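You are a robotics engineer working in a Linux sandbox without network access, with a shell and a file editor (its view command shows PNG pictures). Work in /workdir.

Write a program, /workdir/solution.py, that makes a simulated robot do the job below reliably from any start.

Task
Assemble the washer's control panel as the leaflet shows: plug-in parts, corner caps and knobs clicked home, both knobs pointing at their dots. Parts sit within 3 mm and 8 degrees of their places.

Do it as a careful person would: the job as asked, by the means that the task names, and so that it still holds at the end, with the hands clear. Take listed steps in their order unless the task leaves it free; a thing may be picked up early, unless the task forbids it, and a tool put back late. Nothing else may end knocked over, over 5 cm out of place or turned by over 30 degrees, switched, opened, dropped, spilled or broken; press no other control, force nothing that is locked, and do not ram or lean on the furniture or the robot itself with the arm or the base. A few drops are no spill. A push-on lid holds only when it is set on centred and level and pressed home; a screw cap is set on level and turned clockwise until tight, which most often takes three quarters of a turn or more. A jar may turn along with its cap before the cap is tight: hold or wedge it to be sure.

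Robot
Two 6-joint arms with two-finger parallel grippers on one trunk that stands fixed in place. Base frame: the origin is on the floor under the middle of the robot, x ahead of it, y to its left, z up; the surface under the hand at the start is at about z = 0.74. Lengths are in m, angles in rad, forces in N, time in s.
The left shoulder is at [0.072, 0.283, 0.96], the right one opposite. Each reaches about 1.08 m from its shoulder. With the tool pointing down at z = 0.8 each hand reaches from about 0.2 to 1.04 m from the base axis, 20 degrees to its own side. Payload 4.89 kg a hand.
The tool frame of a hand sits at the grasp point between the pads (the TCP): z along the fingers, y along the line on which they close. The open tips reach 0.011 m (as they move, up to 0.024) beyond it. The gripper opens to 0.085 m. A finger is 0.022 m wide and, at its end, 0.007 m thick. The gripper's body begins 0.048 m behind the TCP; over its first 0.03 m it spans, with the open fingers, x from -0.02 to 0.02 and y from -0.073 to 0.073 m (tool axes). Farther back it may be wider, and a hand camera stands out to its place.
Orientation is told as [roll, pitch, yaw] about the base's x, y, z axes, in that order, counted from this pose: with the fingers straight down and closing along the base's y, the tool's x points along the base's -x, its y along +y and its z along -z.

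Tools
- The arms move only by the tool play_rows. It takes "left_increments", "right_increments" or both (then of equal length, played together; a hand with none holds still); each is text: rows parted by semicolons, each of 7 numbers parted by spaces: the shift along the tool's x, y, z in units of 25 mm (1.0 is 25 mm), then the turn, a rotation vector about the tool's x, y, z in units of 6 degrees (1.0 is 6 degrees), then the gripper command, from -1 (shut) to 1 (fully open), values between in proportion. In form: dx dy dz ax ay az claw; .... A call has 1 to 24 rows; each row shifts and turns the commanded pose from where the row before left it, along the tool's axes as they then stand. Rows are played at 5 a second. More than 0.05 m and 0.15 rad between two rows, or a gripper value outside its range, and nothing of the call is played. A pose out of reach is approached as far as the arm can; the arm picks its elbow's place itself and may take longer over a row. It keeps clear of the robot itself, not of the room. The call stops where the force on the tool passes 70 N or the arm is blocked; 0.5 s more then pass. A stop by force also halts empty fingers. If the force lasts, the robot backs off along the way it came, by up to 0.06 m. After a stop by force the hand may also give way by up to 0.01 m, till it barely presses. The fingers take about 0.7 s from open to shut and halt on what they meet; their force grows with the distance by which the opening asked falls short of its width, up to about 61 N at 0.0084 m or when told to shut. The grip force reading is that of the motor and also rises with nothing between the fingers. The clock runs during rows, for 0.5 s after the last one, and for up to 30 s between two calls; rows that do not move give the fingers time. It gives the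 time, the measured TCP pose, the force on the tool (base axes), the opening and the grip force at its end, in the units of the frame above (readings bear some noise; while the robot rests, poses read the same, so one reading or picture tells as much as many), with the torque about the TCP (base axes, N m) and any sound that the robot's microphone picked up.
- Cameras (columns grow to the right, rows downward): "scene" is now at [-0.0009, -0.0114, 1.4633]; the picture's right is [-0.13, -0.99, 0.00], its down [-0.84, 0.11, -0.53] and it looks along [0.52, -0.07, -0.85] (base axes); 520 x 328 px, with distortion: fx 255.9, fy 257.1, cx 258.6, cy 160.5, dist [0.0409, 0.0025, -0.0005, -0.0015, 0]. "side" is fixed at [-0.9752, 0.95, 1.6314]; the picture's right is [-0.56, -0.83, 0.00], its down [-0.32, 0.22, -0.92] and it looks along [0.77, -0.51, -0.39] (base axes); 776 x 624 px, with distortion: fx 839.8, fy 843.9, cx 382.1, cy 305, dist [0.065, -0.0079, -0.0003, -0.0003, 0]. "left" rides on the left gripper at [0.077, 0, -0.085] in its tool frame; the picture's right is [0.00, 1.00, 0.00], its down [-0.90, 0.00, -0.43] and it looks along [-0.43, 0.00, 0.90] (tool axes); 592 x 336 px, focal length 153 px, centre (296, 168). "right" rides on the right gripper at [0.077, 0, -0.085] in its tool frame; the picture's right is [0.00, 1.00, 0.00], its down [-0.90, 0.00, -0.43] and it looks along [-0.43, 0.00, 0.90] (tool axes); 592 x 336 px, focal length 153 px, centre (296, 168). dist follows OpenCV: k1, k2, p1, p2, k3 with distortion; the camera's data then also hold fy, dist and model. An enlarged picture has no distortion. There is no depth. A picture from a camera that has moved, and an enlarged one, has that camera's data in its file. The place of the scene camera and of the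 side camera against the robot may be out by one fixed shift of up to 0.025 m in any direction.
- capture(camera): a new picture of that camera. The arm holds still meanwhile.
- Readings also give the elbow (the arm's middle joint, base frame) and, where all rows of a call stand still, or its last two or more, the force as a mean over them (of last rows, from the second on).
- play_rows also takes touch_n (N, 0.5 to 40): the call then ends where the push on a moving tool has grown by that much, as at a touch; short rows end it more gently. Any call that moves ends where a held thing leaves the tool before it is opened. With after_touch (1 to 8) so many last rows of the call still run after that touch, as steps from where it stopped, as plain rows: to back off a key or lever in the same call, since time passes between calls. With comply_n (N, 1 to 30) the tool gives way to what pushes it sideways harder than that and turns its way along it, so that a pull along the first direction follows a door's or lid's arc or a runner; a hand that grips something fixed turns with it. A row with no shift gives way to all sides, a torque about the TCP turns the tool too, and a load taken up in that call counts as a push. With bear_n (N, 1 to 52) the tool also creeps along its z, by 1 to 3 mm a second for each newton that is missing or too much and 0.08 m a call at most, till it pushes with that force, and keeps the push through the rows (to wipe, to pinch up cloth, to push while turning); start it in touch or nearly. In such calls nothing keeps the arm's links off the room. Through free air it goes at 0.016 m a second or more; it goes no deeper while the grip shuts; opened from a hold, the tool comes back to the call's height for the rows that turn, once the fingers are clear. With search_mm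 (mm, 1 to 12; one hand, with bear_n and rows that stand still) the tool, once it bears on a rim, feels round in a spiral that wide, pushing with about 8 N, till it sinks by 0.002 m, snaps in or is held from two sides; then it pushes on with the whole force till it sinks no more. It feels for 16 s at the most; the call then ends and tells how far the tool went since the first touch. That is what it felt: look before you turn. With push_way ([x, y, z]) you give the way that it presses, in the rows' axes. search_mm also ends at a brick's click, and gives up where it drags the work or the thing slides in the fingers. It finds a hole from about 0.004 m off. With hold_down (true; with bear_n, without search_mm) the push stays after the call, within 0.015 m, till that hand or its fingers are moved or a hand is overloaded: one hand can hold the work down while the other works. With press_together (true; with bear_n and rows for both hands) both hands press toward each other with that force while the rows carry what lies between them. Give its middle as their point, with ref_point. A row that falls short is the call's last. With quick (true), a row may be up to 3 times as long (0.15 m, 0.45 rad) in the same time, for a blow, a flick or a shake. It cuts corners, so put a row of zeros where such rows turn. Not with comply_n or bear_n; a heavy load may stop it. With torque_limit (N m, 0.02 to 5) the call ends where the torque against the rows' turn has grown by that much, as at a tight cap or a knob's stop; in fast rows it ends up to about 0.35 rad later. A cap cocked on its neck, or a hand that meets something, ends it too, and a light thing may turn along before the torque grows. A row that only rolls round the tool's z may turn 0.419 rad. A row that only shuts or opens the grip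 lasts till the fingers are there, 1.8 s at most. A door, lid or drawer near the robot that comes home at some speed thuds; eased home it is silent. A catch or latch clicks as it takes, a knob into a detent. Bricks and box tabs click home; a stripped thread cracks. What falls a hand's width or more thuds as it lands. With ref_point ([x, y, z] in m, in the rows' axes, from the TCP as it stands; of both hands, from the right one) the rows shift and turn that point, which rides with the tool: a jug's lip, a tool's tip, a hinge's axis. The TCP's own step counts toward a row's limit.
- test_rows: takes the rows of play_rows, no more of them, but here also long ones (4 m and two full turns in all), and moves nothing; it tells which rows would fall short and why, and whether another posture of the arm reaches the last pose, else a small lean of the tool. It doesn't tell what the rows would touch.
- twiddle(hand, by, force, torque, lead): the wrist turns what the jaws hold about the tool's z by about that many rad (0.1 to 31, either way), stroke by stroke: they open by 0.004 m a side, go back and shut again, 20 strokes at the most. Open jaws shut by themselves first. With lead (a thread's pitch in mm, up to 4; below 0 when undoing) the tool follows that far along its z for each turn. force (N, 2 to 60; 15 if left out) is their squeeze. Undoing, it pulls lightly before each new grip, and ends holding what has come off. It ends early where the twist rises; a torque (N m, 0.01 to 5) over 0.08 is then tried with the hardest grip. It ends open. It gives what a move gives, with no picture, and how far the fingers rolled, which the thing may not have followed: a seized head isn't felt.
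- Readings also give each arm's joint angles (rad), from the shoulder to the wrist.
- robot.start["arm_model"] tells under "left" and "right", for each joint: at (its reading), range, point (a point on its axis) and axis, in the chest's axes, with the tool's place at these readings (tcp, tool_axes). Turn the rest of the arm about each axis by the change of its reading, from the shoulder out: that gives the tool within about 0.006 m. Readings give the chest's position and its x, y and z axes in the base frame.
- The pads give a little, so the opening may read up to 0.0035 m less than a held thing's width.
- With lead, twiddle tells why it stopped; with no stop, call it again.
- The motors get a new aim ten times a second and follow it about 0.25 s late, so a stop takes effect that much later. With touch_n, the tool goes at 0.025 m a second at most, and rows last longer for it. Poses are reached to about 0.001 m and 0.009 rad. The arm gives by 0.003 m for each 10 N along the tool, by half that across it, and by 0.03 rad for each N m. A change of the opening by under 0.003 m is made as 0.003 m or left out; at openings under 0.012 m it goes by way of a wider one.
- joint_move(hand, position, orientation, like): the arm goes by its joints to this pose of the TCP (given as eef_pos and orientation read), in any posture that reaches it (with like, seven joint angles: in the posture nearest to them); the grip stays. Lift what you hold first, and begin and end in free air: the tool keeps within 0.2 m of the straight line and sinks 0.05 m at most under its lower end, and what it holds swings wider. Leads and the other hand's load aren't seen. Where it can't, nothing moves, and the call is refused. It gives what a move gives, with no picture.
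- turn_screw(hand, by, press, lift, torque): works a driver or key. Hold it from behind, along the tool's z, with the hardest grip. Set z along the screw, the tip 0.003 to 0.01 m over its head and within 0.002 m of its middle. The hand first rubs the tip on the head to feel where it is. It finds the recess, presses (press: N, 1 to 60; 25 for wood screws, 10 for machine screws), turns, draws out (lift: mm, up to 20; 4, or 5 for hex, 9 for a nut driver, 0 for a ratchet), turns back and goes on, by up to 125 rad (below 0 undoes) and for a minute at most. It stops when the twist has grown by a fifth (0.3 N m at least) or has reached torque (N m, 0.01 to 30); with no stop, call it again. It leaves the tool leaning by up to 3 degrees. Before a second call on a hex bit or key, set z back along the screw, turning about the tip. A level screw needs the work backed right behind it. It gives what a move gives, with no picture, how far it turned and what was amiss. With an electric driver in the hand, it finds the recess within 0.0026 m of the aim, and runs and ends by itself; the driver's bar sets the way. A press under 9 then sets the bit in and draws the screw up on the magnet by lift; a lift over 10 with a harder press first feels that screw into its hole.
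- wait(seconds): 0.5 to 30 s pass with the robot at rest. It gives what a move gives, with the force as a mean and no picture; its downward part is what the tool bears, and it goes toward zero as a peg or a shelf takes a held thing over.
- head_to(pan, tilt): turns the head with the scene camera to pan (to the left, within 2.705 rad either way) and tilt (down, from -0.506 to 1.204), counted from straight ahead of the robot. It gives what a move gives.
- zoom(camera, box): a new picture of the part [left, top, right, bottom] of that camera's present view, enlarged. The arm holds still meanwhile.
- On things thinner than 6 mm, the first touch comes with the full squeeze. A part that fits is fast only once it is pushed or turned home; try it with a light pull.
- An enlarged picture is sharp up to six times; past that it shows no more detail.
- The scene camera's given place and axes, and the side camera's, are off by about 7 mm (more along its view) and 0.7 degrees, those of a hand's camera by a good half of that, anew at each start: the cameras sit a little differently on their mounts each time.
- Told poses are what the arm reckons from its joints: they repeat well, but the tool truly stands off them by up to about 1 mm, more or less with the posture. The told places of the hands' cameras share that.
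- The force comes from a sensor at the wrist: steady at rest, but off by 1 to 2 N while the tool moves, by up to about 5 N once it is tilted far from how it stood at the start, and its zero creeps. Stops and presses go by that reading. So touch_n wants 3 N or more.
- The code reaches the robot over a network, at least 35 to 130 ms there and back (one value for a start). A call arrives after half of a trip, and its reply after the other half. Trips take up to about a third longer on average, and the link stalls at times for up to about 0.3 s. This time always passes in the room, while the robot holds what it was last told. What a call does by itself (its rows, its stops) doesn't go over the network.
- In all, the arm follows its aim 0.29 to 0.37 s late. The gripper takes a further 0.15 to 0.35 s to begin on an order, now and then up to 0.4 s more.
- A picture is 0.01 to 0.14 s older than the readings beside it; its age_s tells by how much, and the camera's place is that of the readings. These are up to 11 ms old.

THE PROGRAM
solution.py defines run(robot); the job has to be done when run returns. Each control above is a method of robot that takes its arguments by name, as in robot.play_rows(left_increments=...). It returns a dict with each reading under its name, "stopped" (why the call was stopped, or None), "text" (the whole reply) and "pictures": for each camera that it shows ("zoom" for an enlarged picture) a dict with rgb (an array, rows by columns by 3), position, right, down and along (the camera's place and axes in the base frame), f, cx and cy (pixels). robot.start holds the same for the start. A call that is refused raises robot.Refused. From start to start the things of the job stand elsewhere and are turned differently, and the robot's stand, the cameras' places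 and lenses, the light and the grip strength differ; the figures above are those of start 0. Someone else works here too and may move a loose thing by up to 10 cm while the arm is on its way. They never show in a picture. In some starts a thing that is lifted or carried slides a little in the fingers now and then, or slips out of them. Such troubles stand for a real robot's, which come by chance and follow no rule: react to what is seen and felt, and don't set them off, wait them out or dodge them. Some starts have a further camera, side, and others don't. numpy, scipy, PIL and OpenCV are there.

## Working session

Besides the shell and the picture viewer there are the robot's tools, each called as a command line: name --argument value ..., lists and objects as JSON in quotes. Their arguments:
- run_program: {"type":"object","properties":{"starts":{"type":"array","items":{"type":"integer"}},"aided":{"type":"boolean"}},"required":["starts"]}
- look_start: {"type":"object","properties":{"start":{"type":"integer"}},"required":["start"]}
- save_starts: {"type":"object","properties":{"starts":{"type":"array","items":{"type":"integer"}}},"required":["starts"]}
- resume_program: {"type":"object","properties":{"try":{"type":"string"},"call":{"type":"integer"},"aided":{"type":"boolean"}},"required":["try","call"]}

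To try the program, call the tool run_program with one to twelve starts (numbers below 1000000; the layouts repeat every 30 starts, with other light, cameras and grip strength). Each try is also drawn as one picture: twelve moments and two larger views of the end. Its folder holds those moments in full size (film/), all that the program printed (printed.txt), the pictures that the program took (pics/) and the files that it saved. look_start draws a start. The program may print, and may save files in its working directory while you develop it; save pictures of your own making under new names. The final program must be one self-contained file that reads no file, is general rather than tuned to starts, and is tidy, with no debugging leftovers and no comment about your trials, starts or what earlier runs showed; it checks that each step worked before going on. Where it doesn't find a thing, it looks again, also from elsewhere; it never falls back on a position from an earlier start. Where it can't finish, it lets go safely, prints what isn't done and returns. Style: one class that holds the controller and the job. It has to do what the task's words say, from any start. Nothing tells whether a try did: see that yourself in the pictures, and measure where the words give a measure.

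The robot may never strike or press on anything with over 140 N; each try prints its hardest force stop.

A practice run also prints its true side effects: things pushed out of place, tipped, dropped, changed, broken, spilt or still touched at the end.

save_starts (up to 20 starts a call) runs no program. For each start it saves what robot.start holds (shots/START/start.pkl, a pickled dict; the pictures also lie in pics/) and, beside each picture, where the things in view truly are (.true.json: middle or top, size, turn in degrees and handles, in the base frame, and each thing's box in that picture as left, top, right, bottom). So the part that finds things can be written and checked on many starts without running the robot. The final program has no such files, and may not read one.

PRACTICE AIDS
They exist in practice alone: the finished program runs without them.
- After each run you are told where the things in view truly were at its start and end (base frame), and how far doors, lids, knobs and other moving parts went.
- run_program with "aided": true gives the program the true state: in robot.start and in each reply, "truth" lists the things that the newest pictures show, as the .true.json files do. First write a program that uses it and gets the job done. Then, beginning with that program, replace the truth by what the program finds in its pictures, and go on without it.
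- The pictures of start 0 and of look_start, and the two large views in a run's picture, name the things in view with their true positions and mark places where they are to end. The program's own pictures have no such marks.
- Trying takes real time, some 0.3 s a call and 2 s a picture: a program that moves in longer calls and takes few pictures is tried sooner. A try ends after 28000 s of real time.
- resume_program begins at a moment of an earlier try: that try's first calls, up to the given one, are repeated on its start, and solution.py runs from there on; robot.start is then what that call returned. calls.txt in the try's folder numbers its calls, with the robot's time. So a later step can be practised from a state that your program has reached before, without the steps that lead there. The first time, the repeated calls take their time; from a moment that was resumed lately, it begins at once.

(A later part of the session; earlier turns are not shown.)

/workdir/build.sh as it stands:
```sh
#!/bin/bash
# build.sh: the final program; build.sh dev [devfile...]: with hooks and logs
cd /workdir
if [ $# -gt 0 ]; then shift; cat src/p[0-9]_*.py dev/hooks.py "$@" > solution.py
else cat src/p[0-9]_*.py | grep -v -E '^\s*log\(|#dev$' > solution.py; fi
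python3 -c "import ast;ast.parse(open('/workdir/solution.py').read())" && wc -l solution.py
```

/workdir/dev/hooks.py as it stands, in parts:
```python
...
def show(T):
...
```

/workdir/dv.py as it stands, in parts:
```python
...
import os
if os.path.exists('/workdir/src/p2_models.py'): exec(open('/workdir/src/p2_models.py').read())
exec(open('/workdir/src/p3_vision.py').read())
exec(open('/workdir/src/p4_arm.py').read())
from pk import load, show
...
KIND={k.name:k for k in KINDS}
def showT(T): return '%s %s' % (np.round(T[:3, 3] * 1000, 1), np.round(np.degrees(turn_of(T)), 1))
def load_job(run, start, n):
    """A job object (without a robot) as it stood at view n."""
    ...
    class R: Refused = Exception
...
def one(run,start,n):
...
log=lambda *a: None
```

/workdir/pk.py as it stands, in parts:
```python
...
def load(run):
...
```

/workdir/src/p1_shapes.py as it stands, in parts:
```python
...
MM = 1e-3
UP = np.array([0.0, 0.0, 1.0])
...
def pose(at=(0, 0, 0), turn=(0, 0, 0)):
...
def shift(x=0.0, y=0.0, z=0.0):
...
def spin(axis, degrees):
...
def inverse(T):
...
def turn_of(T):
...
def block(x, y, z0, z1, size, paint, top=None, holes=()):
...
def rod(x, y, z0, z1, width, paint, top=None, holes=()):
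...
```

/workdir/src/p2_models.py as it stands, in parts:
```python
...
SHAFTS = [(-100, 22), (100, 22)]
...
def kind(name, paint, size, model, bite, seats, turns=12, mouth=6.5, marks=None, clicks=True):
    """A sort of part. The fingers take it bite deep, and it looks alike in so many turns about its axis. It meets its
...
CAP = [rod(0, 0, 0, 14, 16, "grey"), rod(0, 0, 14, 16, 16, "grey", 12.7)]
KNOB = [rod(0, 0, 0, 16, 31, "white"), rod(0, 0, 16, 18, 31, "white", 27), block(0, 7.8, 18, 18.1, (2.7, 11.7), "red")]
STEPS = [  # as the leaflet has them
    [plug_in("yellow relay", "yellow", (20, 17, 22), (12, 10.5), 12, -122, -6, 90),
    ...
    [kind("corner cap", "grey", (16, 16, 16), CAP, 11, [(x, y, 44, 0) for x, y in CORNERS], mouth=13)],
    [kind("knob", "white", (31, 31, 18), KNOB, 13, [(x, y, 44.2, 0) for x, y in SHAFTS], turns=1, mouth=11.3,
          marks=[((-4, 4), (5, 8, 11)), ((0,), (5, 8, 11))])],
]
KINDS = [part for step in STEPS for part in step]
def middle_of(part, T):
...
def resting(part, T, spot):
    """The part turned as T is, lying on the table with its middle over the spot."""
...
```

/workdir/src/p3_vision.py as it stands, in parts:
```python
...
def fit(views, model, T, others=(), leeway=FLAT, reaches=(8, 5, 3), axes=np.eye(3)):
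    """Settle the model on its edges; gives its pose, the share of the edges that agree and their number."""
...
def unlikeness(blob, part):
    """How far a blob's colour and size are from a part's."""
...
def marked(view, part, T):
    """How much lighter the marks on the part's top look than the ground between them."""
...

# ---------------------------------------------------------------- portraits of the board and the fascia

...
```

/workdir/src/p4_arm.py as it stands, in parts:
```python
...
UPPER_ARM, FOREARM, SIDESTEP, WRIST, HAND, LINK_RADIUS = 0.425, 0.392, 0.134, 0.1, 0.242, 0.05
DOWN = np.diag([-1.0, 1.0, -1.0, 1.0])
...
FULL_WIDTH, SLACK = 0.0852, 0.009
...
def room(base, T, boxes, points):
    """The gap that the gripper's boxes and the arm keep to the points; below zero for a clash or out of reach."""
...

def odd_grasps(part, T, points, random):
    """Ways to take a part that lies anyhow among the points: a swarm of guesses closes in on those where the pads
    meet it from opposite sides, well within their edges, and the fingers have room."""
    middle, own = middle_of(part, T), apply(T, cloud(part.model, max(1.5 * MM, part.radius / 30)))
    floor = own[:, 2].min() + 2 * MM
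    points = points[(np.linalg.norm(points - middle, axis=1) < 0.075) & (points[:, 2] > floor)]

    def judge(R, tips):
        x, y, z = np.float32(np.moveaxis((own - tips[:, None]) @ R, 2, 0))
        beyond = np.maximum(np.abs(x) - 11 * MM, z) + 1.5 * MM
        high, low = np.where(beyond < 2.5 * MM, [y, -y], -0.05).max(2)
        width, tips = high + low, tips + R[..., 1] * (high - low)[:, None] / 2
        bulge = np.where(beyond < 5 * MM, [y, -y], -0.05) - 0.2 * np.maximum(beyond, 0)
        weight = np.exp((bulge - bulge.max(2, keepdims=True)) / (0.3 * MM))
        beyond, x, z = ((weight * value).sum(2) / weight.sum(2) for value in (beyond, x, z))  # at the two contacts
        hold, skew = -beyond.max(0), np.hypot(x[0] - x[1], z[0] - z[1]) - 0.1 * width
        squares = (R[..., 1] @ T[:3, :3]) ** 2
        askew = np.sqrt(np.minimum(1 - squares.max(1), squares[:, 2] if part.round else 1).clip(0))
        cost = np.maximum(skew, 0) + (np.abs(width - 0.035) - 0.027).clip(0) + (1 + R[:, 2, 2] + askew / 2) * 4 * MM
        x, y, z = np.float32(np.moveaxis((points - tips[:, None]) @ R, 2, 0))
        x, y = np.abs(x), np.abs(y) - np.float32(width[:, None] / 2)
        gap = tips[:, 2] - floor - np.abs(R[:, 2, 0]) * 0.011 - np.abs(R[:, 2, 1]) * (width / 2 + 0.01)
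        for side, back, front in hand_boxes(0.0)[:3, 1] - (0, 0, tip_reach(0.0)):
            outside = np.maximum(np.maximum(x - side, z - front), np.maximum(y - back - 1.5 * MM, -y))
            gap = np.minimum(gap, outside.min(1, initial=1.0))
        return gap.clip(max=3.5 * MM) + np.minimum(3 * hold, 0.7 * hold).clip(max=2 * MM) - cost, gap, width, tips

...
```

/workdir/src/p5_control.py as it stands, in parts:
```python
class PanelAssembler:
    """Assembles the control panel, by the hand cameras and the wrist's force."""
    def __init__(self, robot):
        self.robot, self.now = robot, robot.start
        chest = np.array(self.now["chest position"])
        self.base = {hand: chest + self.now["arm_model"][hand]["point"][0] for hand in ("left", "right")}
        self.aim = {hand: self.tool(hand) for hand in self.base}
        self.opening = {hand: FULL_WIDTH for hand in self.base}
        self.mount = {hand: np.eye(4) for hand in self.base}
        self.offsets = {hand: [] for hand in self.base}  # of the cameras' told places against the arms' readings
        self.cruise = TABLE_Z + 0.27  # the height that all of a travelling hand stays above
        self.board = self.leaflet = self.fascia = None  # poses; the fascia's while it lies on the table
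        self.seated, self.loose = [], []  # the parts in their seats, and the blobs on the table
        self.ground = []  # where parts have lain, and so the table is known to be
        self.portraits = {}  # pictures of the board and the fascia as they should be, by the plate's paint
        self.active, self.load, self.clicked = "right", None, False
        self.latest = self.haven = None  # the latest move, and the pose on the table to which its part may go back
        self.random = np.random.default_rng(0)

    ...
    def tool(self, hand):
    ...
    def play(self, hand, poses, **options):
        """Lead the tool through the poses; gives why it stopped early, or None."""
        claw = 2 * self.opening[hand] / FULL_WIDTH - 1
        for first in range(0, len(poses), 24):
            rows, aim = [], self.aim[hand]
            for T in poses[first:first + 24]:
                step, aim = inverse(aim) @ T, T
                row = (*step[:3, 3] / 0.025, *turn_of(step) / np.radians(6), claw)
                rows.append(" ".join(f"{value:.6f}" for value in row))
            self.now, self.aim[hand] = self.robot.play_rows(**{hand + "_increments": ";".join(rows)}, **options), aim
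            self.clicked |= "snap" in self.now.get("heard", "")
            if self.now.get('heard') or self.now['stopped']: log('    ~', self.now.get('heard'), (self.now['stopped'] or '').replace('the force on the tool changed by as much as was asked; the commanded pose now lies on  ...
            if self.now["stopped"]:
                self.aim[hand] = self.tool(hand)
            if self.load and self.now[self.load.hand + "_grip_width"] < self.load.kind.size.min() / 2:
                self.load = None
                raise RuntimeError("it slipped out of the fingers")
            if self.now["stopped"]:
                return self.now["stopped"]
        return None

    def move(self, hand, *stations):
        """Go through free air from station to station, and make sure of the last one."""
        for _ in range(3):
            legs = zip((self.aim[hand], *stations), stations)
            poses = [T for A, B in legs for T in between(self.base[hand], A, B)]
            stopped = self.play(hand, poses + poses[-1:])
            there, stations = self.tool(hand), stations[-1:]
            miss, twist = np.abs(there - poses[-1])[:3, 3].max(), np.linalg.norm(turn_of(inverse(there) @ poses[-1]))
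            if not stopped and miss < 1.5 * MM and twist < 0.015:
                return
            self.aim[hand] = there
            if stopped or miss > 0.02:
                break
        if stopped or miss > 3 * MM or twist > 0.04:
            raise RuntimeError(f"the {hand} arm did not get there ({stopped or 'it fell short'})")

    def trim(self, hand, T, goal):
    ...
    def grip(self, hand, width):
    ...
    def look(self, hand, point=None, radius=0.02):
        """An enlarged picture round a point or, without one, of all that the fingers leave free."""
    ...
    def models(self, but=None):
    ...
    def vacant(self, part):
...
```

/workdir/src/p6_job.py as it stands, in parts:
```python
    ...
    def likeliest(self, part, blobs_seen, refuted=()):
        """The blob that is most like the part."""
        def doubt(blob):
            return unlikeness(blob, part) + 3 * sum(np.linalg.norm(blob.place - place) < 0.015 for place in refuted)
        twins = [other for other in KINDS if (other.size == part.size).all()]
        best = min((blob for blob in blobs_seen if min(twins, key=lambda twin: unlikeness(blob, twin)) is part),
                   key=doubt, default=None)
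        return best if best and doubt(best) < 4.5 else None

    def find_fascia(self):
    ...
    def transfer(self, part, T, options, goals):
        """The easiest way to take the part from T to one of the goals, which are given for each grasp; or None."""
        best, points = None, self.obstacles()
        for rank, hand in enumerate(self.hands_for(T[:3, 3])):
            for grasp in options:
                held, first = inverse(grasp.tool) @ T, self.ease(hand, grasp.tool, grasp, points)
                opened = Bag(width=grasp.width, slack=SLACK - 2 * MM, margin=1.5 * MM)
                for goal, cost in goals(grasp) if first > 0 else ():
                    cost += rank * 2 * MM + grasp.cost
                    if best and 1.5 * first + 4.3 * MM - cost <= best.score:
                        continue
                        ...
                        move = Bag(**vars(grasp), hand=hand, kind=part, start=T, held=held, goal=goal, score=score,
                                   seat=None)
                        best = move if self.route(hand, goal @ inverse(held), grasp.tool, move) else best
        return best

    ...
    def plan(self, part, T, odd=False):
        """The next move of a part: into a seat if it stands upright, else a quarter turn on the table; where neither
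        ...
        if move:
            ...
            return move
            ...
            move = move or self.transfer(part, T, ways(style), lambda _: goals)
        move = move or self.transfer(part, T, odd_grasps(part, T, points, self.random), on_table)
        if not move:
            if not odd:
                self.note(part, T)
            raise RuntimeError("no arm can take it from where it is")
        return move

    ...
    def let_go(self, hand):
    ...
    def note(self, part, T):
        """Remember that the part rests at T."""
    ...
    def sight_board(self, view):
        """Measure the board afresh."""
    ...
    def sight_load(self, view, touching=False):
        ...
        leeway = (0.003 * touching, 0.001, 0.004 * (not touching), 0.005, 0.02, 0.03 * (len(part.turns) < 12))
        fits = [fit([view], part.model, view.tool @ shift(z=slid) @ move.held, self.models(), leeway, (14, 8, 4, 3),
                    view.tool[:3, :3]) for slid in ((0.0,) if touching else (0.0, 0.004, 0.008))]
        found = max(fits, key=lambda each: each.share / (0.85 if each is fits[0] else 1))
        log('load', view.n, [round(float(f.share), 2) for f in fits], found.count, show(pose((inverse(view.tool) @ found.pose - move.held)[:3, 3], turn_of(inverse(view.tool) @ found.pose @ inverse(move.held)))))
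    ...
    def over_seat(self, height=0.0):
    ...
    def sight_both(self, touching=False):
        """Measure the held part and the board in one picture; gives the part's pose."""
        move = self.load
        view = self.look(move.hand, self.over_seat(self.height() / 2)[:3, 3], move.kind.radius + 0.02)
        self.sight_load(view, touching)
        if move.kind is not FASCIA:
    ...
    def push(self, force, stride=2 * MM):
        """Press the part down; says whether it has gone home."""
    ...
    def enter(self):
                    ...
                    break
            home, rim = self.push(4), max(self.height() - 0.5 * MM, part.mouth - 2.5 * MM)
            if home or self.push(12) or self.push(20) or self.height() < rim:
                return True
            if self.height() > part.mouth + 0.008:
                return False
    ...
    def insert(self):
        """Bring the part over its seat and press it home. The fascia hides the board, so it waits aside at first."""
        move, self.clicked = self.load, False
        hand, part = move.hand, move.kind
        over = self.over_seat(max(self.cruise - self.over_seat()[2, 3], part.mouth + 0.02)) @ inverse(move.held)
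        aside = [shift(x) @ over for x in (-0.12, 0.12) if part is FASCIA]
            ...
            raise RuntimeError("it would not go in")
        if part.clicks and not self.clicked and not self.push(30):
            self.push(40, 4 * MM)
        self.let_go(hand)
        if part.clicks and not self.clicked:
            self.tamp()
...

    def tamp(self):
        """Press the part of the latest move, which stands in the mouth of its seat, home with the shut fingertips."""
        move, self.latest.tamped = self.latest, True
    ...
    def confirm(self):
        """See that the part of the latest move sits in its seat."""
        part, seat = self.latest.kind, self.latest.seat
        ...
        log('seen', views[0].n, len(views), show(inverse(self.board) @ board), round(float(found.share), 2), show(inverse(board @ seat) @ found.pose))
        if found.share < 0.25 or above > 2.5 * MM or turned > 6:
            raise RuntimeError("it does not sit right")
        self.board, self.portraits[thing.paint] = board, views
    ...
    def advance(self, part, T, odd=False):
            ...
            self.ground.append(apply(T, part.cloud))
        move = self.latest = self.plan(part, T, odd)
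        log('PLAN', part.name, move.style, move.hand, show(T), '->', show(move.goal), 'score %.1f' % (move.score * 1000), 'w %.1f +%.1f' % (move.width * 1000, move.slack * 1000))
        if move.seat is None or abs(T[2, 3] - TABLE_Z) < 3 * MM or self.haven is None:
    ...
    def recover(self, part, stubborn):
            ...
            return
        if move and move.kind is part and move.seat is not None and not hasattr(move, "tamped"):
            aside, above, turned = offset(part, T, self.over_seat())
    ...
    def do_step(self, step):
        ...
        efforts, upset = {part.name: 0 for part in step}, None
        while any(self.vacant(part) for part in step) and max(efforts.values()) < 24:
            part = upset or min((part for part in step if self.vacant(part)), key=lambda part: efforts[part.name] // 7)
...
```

View /workdir/v/a.png

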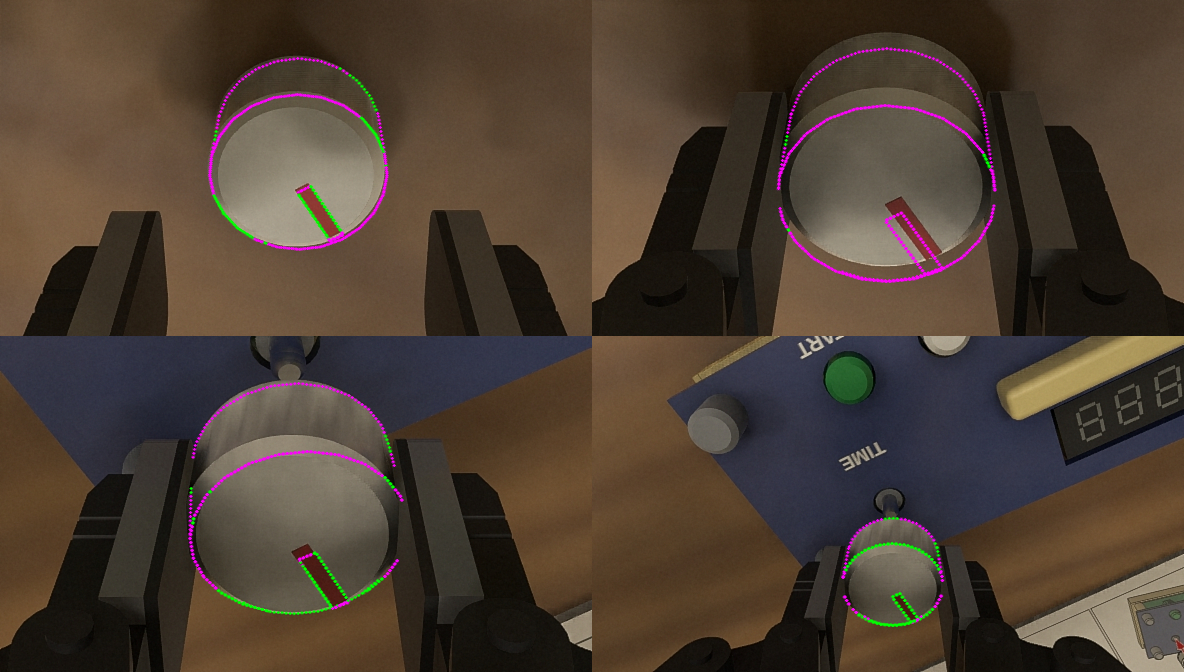

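```bash
cd /workdir && python3 - <<'E'
def sub(path, old, new):
    s=open(path).read(); assert s.count(old)==1, (path, old, s.count(old)); open(path,'w').write(s.replace(old,new))
J='src/p6_job.py'; C='src/p5_control.py'; V='src/p3_vision.py'; M='src/p2_models.py'; A='src/p4_arm.py'
sub(J,'''        fits = [fit([view], part.model, view.tool @ shift(z=slid) @ move.held, self.models(), leeway, (14, 8, 4, 3),
                    view.tool[:3, :3]) for slid in ((0.0,) if touching else (0.0, 0.004, 0.008))]
''','''        slides = [shift(x * MM) for x in (0, -2, 2)] if touching else [shift(z=z * MM) for z in (0, 4, 8)]
        fits = [fit([view], part.model, view.tool @ slide @ move.held, self.models(), leeway, (14, 8, 4, 3),
                    view.tool[:3, :3]) for slide in slides]
''')
sub(J,'''            home, rim = self.push(4), max(self.height() - 0.5 * MM, part.mouth - 2.5 * MM)
            if home or self.push(12) or self.push(20) or self.height() < rim:
                return True
''','''            if self.push(4) or (part.clicks and self.height() < 3 * MM):
                return True
            rim = max(self.height() - 0.5 * MM, part.mouth - 2.5 * MM)
            if self.push(12) or self.push(20) or self.height() < rim:
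                return True
''')
sub(J,'''        if part.clicks and not self.clicked and not self.push(30):
            self.push(40, 4 * MM)
        self.let_go(hand)
''','''        if part is KNOB:
            self.point()
        elif part.clicks and not self.clicked and not self.push(30):
            self.push(40, 4 * MM)
        self.let_go(hand)
''')
sub(J,'''    def tamp(self):
''','''    def point(self):
        """Turn the knob on its shaft until its mark stays at the dot with the fingers open. It cannot be turned once
        it has clicked, and a hard push would roll it between the fingers, so it is left loose."""
        move, height = self.load, max(self.height(), 0.0)
        for _ in range(5):
            self.load = None
            self.grip(move.hand, move.width + SLACK)
            view = self.look(move.hand, self.over_seat(0.01)[:3, 3], KNOB.radius + 0.02)
            self.sight_board(view)
            found = pointing(view, self.over_seat(height), self.models())
            error = np.clip(turn_of(inverse(self.over_seat()) @ found.pose)[2], -0.5, 0.5)
            log('point', view.n, round(float(found.share), 2), show(inverse(self.over_seat()) @ found.pose))
            if self.clicked or (found.share > 0.4 and abs(error) < np.radians(2.5)):
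                return
            self.grip(move.hand, 0.0)
            self.move(move.hand, found.pose @ pose(turn=-error * UP) @ inverse(found.pose) @ self.aim[move.hand])
        raise RuntimeError("it does not point at its dot")

    def tamp(self):
''')
sub(J,'''        if found.share < 0.25 or above > 2.5 * MM or turned > 6:
''','''        if not self.clicked and (found.share < 0.25 or above > (1.5 if part.clicks else 2.5) * MM or turned > 6):
''')
sub(J,'''        """See that the part of the latest move sits in its seat."""''','''        """Take new portraits, and see in them that the part of the latest move sits home unless it was heard to."""''')
sub(J,'''                                   seat=None)
''','''                                   seat=None, tamped=False)
''')
sub(J,'''not hasattr(move, "tamped"):''','''not move.tamped:''')
sub(J,'''        if not move:
            if not odd:
                self.note(part, T)
''','''        if not move:
            self.awkward.append(middle_of(part, T))
            if not odd:
                self.note(part, T)
''')
sub(J,'''        """The blob that is most like the part."""
        def doubt(blob):
            return unlikeness(blob, part) + 3 * sum(np.linalg.norm(blob.place - place) < 0.015 for place in refuted)
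        twins = [other for other in KINDS if (other.size == part.size).all()]
        best = min((blob for blob in blobs_seen if min(twins, key=lambda twin: unlikeness(blob, twin)) is part),
                   key=doubt, default=None)
        return best if best and doubt(best) < 4.5 else None
''','''        """The blob that is most like the part; those that were hard to get at come later."""
        def count(blob, places):
            return sum(np.linalg.norm(blob.place - place) < 0.015 for place in places)

        def doubt(blob):
            return unlikeness(blob, part) + 3 * count(blob, refuted)

        twins = [other for other in KINDS if (other.size == part.size).all()]
        alike = [blob for blob in blobs_seen
                 if doubt(blob) < 4.5 and min(twins, key=lambda twin: unlikeness(blob, twin)) is part]
        return min(alike, key=lambda blob: doubt(blob) + min(count(blob, self.awkward), 2), default=None)
''')
sub(J,'''odd_grasps(part, T, points, self.random)''','''odd_grasps(part, T, points, self.base.values(), self.random)''')
sub(A,'''def odd_grasps(part, T, points, random):''','''def odd_grasps(part, T, points, bases, random):''')
sub(A,'''meet it from opposite sides, well within their edges, and the fingers have room."""''','''meet it from opposite sides, well within their edges, the fingers have room and the wrist is within reach."""''')
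sub(A,'''        x, y, z = np.float32(np.moveaxis((points - tips[:, None]) @ R, 2, 0))
''','''        reach = np.min([np.linalg.norm((tips - HAND * R[..., 2] - base)[:, :2], axis=1) for base in bases], axis=0)
        cost += 0.2 * (np.abs(reach - 0.58) - 0.27).clip(0)
        x, y, z = np.float32(np.moveaxis((points - tips[:, None]) @ R, 2, 0))
''')
sub(C,'''        self.ground = []  # where''','''        self.awkward = []  # where parts lay that no arm could take
        self.ground = []  # where''')
sub(C,'''            if self.now["stopped"]:
                self.aim[hand] = self.tool(hand)
            if self.load and self.now[self.load.hand + "_grip_width"] < self.load.kind.size.min() / 2:
                self.load = None
                raise RuntimeError("it slipped out of the fingers")
            if self.now["stopped"]:
                return self.now["stopped"]
        return None
''','''            stopped, load = self.now["stopped"] or "", self.load
            if stopped:
                self.aim[hand] = self.tool(hand)
            if load and ("left the tool" in stopped or self.now[load.hand + "_grip_width"] < load.kind.size.min() / 2):
                self.load = None
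                raise RuntimeError("it slipped out of the fingers")
            if stopped:
                return stopped
        return None
''')
sub(C,'''            self.aim[hand] = there
            if stopped or miss > 0.02:
                break
''','''            self.aim[hand] = there
            if stopped:
                self.bumps, self.cruise = self.bumps + 1, self.cruise + 0.02
            if stopped or miss > 0.02:
                break
''')
sub(C,'''        self.active, self.load, self.clicked = "right", None, False
''','''        self.active, self.load, self.clicked, self.bumps = "right", None, False, 0
''')
sub(J,'''        while any(self.vacant(part) for part in step) and max(efforts.values()) < 24:''','''        while any(self.vacant(part) for part in step) and max(efforts.values()) < 24 and self.bumps < 6:''')
sub(V,'''# ---------------------------------------------------------------- portraits''','''def pointing(view, T, others):
    """The fit of a knob that stands near T and may point anywhere."""
    turns = [T @ spin("z", angle) for angle in range(0, 360, 3)]
    scores = ndimage.gaussian_filter1d([marked(view, KNOB, turn) for turn in turns], 2, mode="wrap")
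    return fit([view], KNOB.model, turns[scores.argmax()], others, (0.002, 0.002, 0.001, 0, 0, 0.2), (14, 8, 4, 3))


# ---------------------------------------------------------------- portraits''')
s=open(M).read()
s=s.replace('''KNOB = [rod(0, 0, 0, 16, 31, "white"), rod(0, 0, 16, 18, 31, "white", 27), block(0, 7.8, 18, 18.1, (2.7, 11.7), "red")]
''','''DIAL = [rod(0, 0, 0, 16, 31, "white"), rod(0, 0, 16, 18, 31, "white", 27), block(0, 7.8, 18, 18.1, (2.7, 11.7), "red")]
KNOB = kind("knob", "white", (31, 31, 18), DIAL, 13, [(x, y, 44.2, 0) for x, y in SHAFTS], turns=1, mouth=11.3,
            marks=[((-4, 4), (5, 8, 11)), ((0,), (5, 8, 11))])
''').replace('''    [kind("knob", "white", (31, 31, 18), KNOB, 13, [(x, y, 44.2, 0) for x, y in SHAFTS], turns=1, mouth=11.3,
          marks=[((-4, 4), (5, 8, 11)), ((0,), (5, 8, 11))])],
''','''    [KNOB],
''')
open(M,'w').write(s)
E
./build.sh dev; cat > t19.py <<'E'
from dv import *
import time
for n in (271,273):
    v=one('023',49,n); S=v.state; seat=S['latest'].seat
    others=[(KIND[k].model,v.board@s) for k,s in v.seated]
    for a in (0,7,25,-60,170):
      for dx in (0,0.001):
        f=pointing(v,v.board@shift(dx,z=0.0018)@seat@spin('z',a),others); print(n,a,round(f.share,2),showT(inverse(v.board@seat)@f.pose))
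g,job=load_job('020',44,237)
job.awkward=[]; job.bumps=0
part=[k for k in g['KINDS'] if k.name=='corner cap'][0]
T=resting(part,np.eye(4),np.array([0.2595,0.3011]))
job.loose=[b for b in job.loose if np.linalg.norm(b.place[:2]-T[:2,3])>0.01]
t=time.time(); m=job.plan(part,T); print(m.style,m.hand,showT(m.tool@DOWN),showT(m.goal),m.slack,time.time()-t)
E
python3 t19.py
```

```text
1731 solution.py
271 0 0.98 [ 0.4 -0.1  1.9] [ 0.   0.  -0.2]
271 0 0.98 [ 0.4 -0.1  1.9] [ 0.   0.  -0.2]
271 7 0.98 [ 0.4 -0.1  1.9] [ 0.   0.  -0.2]
271 7 0.98 [ 0.4 -0.1  1.9] [ 0.   0.  -0.2]
271 25 0.98 [ 0.4 -0.1  1.9] [ 0.   0.  -0.2]
271 25 0.98 [ 0.4 -0.1  1.9] [ 0.   0.  -0.2]
271 -60 0.98 [ 0.4 -0.1  1.9] [ 0.   0.  -0.2]
271 -60 0.98 [ 0.4 -0.1  1.9] [ 0.   0.  -0.2]
271 170 0.98 [ 0.4 -0.1  1.9] [ 0.   0.  -0.2]
271 170 0.98 [ 0.4 -0.1  1.9] [ 0.   0.  -0.2]
273 0 0.98 [ 0.4 -0.2  2. ] [ 0.   0.  -0.3]
273 0 0.98 [ 0.4 -0.2  1.9] [ 0.   0.  -0.3]
273 7 0.98 [ 0.4 -0.2  2. ] [ 0.   0.  -0.3]
273 7 0.98 [ 0.4 -0.2  1.9] [ 0.   0.  -0.3]
273 25 0.98 [ 0.4 -0.2  2. ] [ 0.   0.  -0.3]
273 25 0.98 [ 0.4 -0.2  1.9] [ 0.   0.  -0.3]
273 -60 0.98 [ 0.4 -0.2  2. ] [ 0.   0.  -0.3]
273 -60 0.98 [ 0.4 -0.2  1.9] [ 0.   0.  -0.3]
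273 170 0.98 [ 0.4 -0.2  1.9] [ 0.   0.  -0.3]
273 170 0.98 [ 0.4 -0.2  1.9] [ 0.   0.  -0.2]
odd left [262.5 299.9 772.5] [  3.8  20.  -22.6] [239.5 241.1 740. ] [0. 0. 0.] 0.0051060107227710715 1.381868839263916
```

```bash
cd /workdir && python3 - <<'E'
def sub(path, old, new):
    s=open(path).read(); assert s.count(old)==1, (path, old, s.count(old)); open(path,'w').write(s.replace(old,new))
J='src/p6_job.py'
sub(J,'''        move, self.clicked = self.load, False
        hand, part = move.hand, move.kind
        over =''','''        move = self.load
        hand, part = move.hand, move.kind
        over =''')
sub(J,'''        move = self.latest = self.plan(part, T, odd)
''','''        move = self.plan(part, T, odd)
        self.latest, self.clicked = move, False
''')
sub(J,'''            if self.clicked or (found.share > 0.4 and abs(error) < np.radians(2.5)):
                return
''','''            if self.clicked or (found.share > 0.4 and abs(error) < np.radians(2.5)):
                return
            if found.share <= 0.4:
                break
''')
E
cat > dev/drops.py <<'E'

# ---- deliberate drops, to practise the recoveries
_play, _pick, _point = PanelAssembler.play, PanelAssembler.pick, PanelAssembler.point
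_dice = np.random.default_rng(int(time.time() * 1e6) % 2 ** 31)
_fuse = [None]
_dropped = {}
CHANCE = {'fascia': 0.9, 'knob': 0.4, 'corner cap': 0.25, 'white button': 0.2, 'display': 0.3, 'buzzer': 0.4}
def _pick2(self, move):
    _fuse[0] = None
    _pick(self, move)
    name = move.kind.name
    if move.seat is not None and _dice.random() < CHANCE.get(name, 0.15) * (name not in _dropped or name in ('corner cap', 'white button')):
        _fuse[0] = int(_dice.integers(2, 26))
def _play2(self, hand, poses, **options):
    if self.load and self.load.hand == hand and _fuse[0] is not None and not options:
        if _fuse[0] < len(poses):
            k, _fuse[0] = _fuse[0], None
            move = self.load
            if k: _play(self, hand, poses[:k])
            self.load = None; _dropped[move.kind.name] = 1
            log('DROP', move.kind.name, show(self.tool(hand) @ move.held), 'on board', show(inverse(self.board) @ self.tool(hand) @ move.held))
            self.opening[hand] = move.width + 0.01
            _play(self, hand, (poses[k:k + 2] + poses[-1:])[:2])
            self.opening[hand] = 0.0
            raise RuntimeError("it slipped out of the fingers")
        _fuse[0] -= len(poses) if len(poses) > 3 else 3
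        _fuse[0] = max(_fuse[0], 0)
    return _play(self, hand, poses, **options)
def _point2(self):
    _fuse[0] = None
    if _dice.random() < 0.5:
        a = _dice.choice([-1, 1]) * _dice.uniform(4, 25); log('TWIST', a)
        self.move(self.load.hand, self.over_seat() @ spin('z', a) @ inverse(self.over_seat()) @ self.aim[self.load.hand])
    _point(self)
PanelAssembler.play, PanelAssembler.pick, PanelAssembler.point = _play2, _pick2, _point2
E
./build.sh dev dev/drops.py; rm -rf runs/00* runs/01[0-3]*; du -sh runs
```

```text
1769 solution.py
7.1G	runs
```

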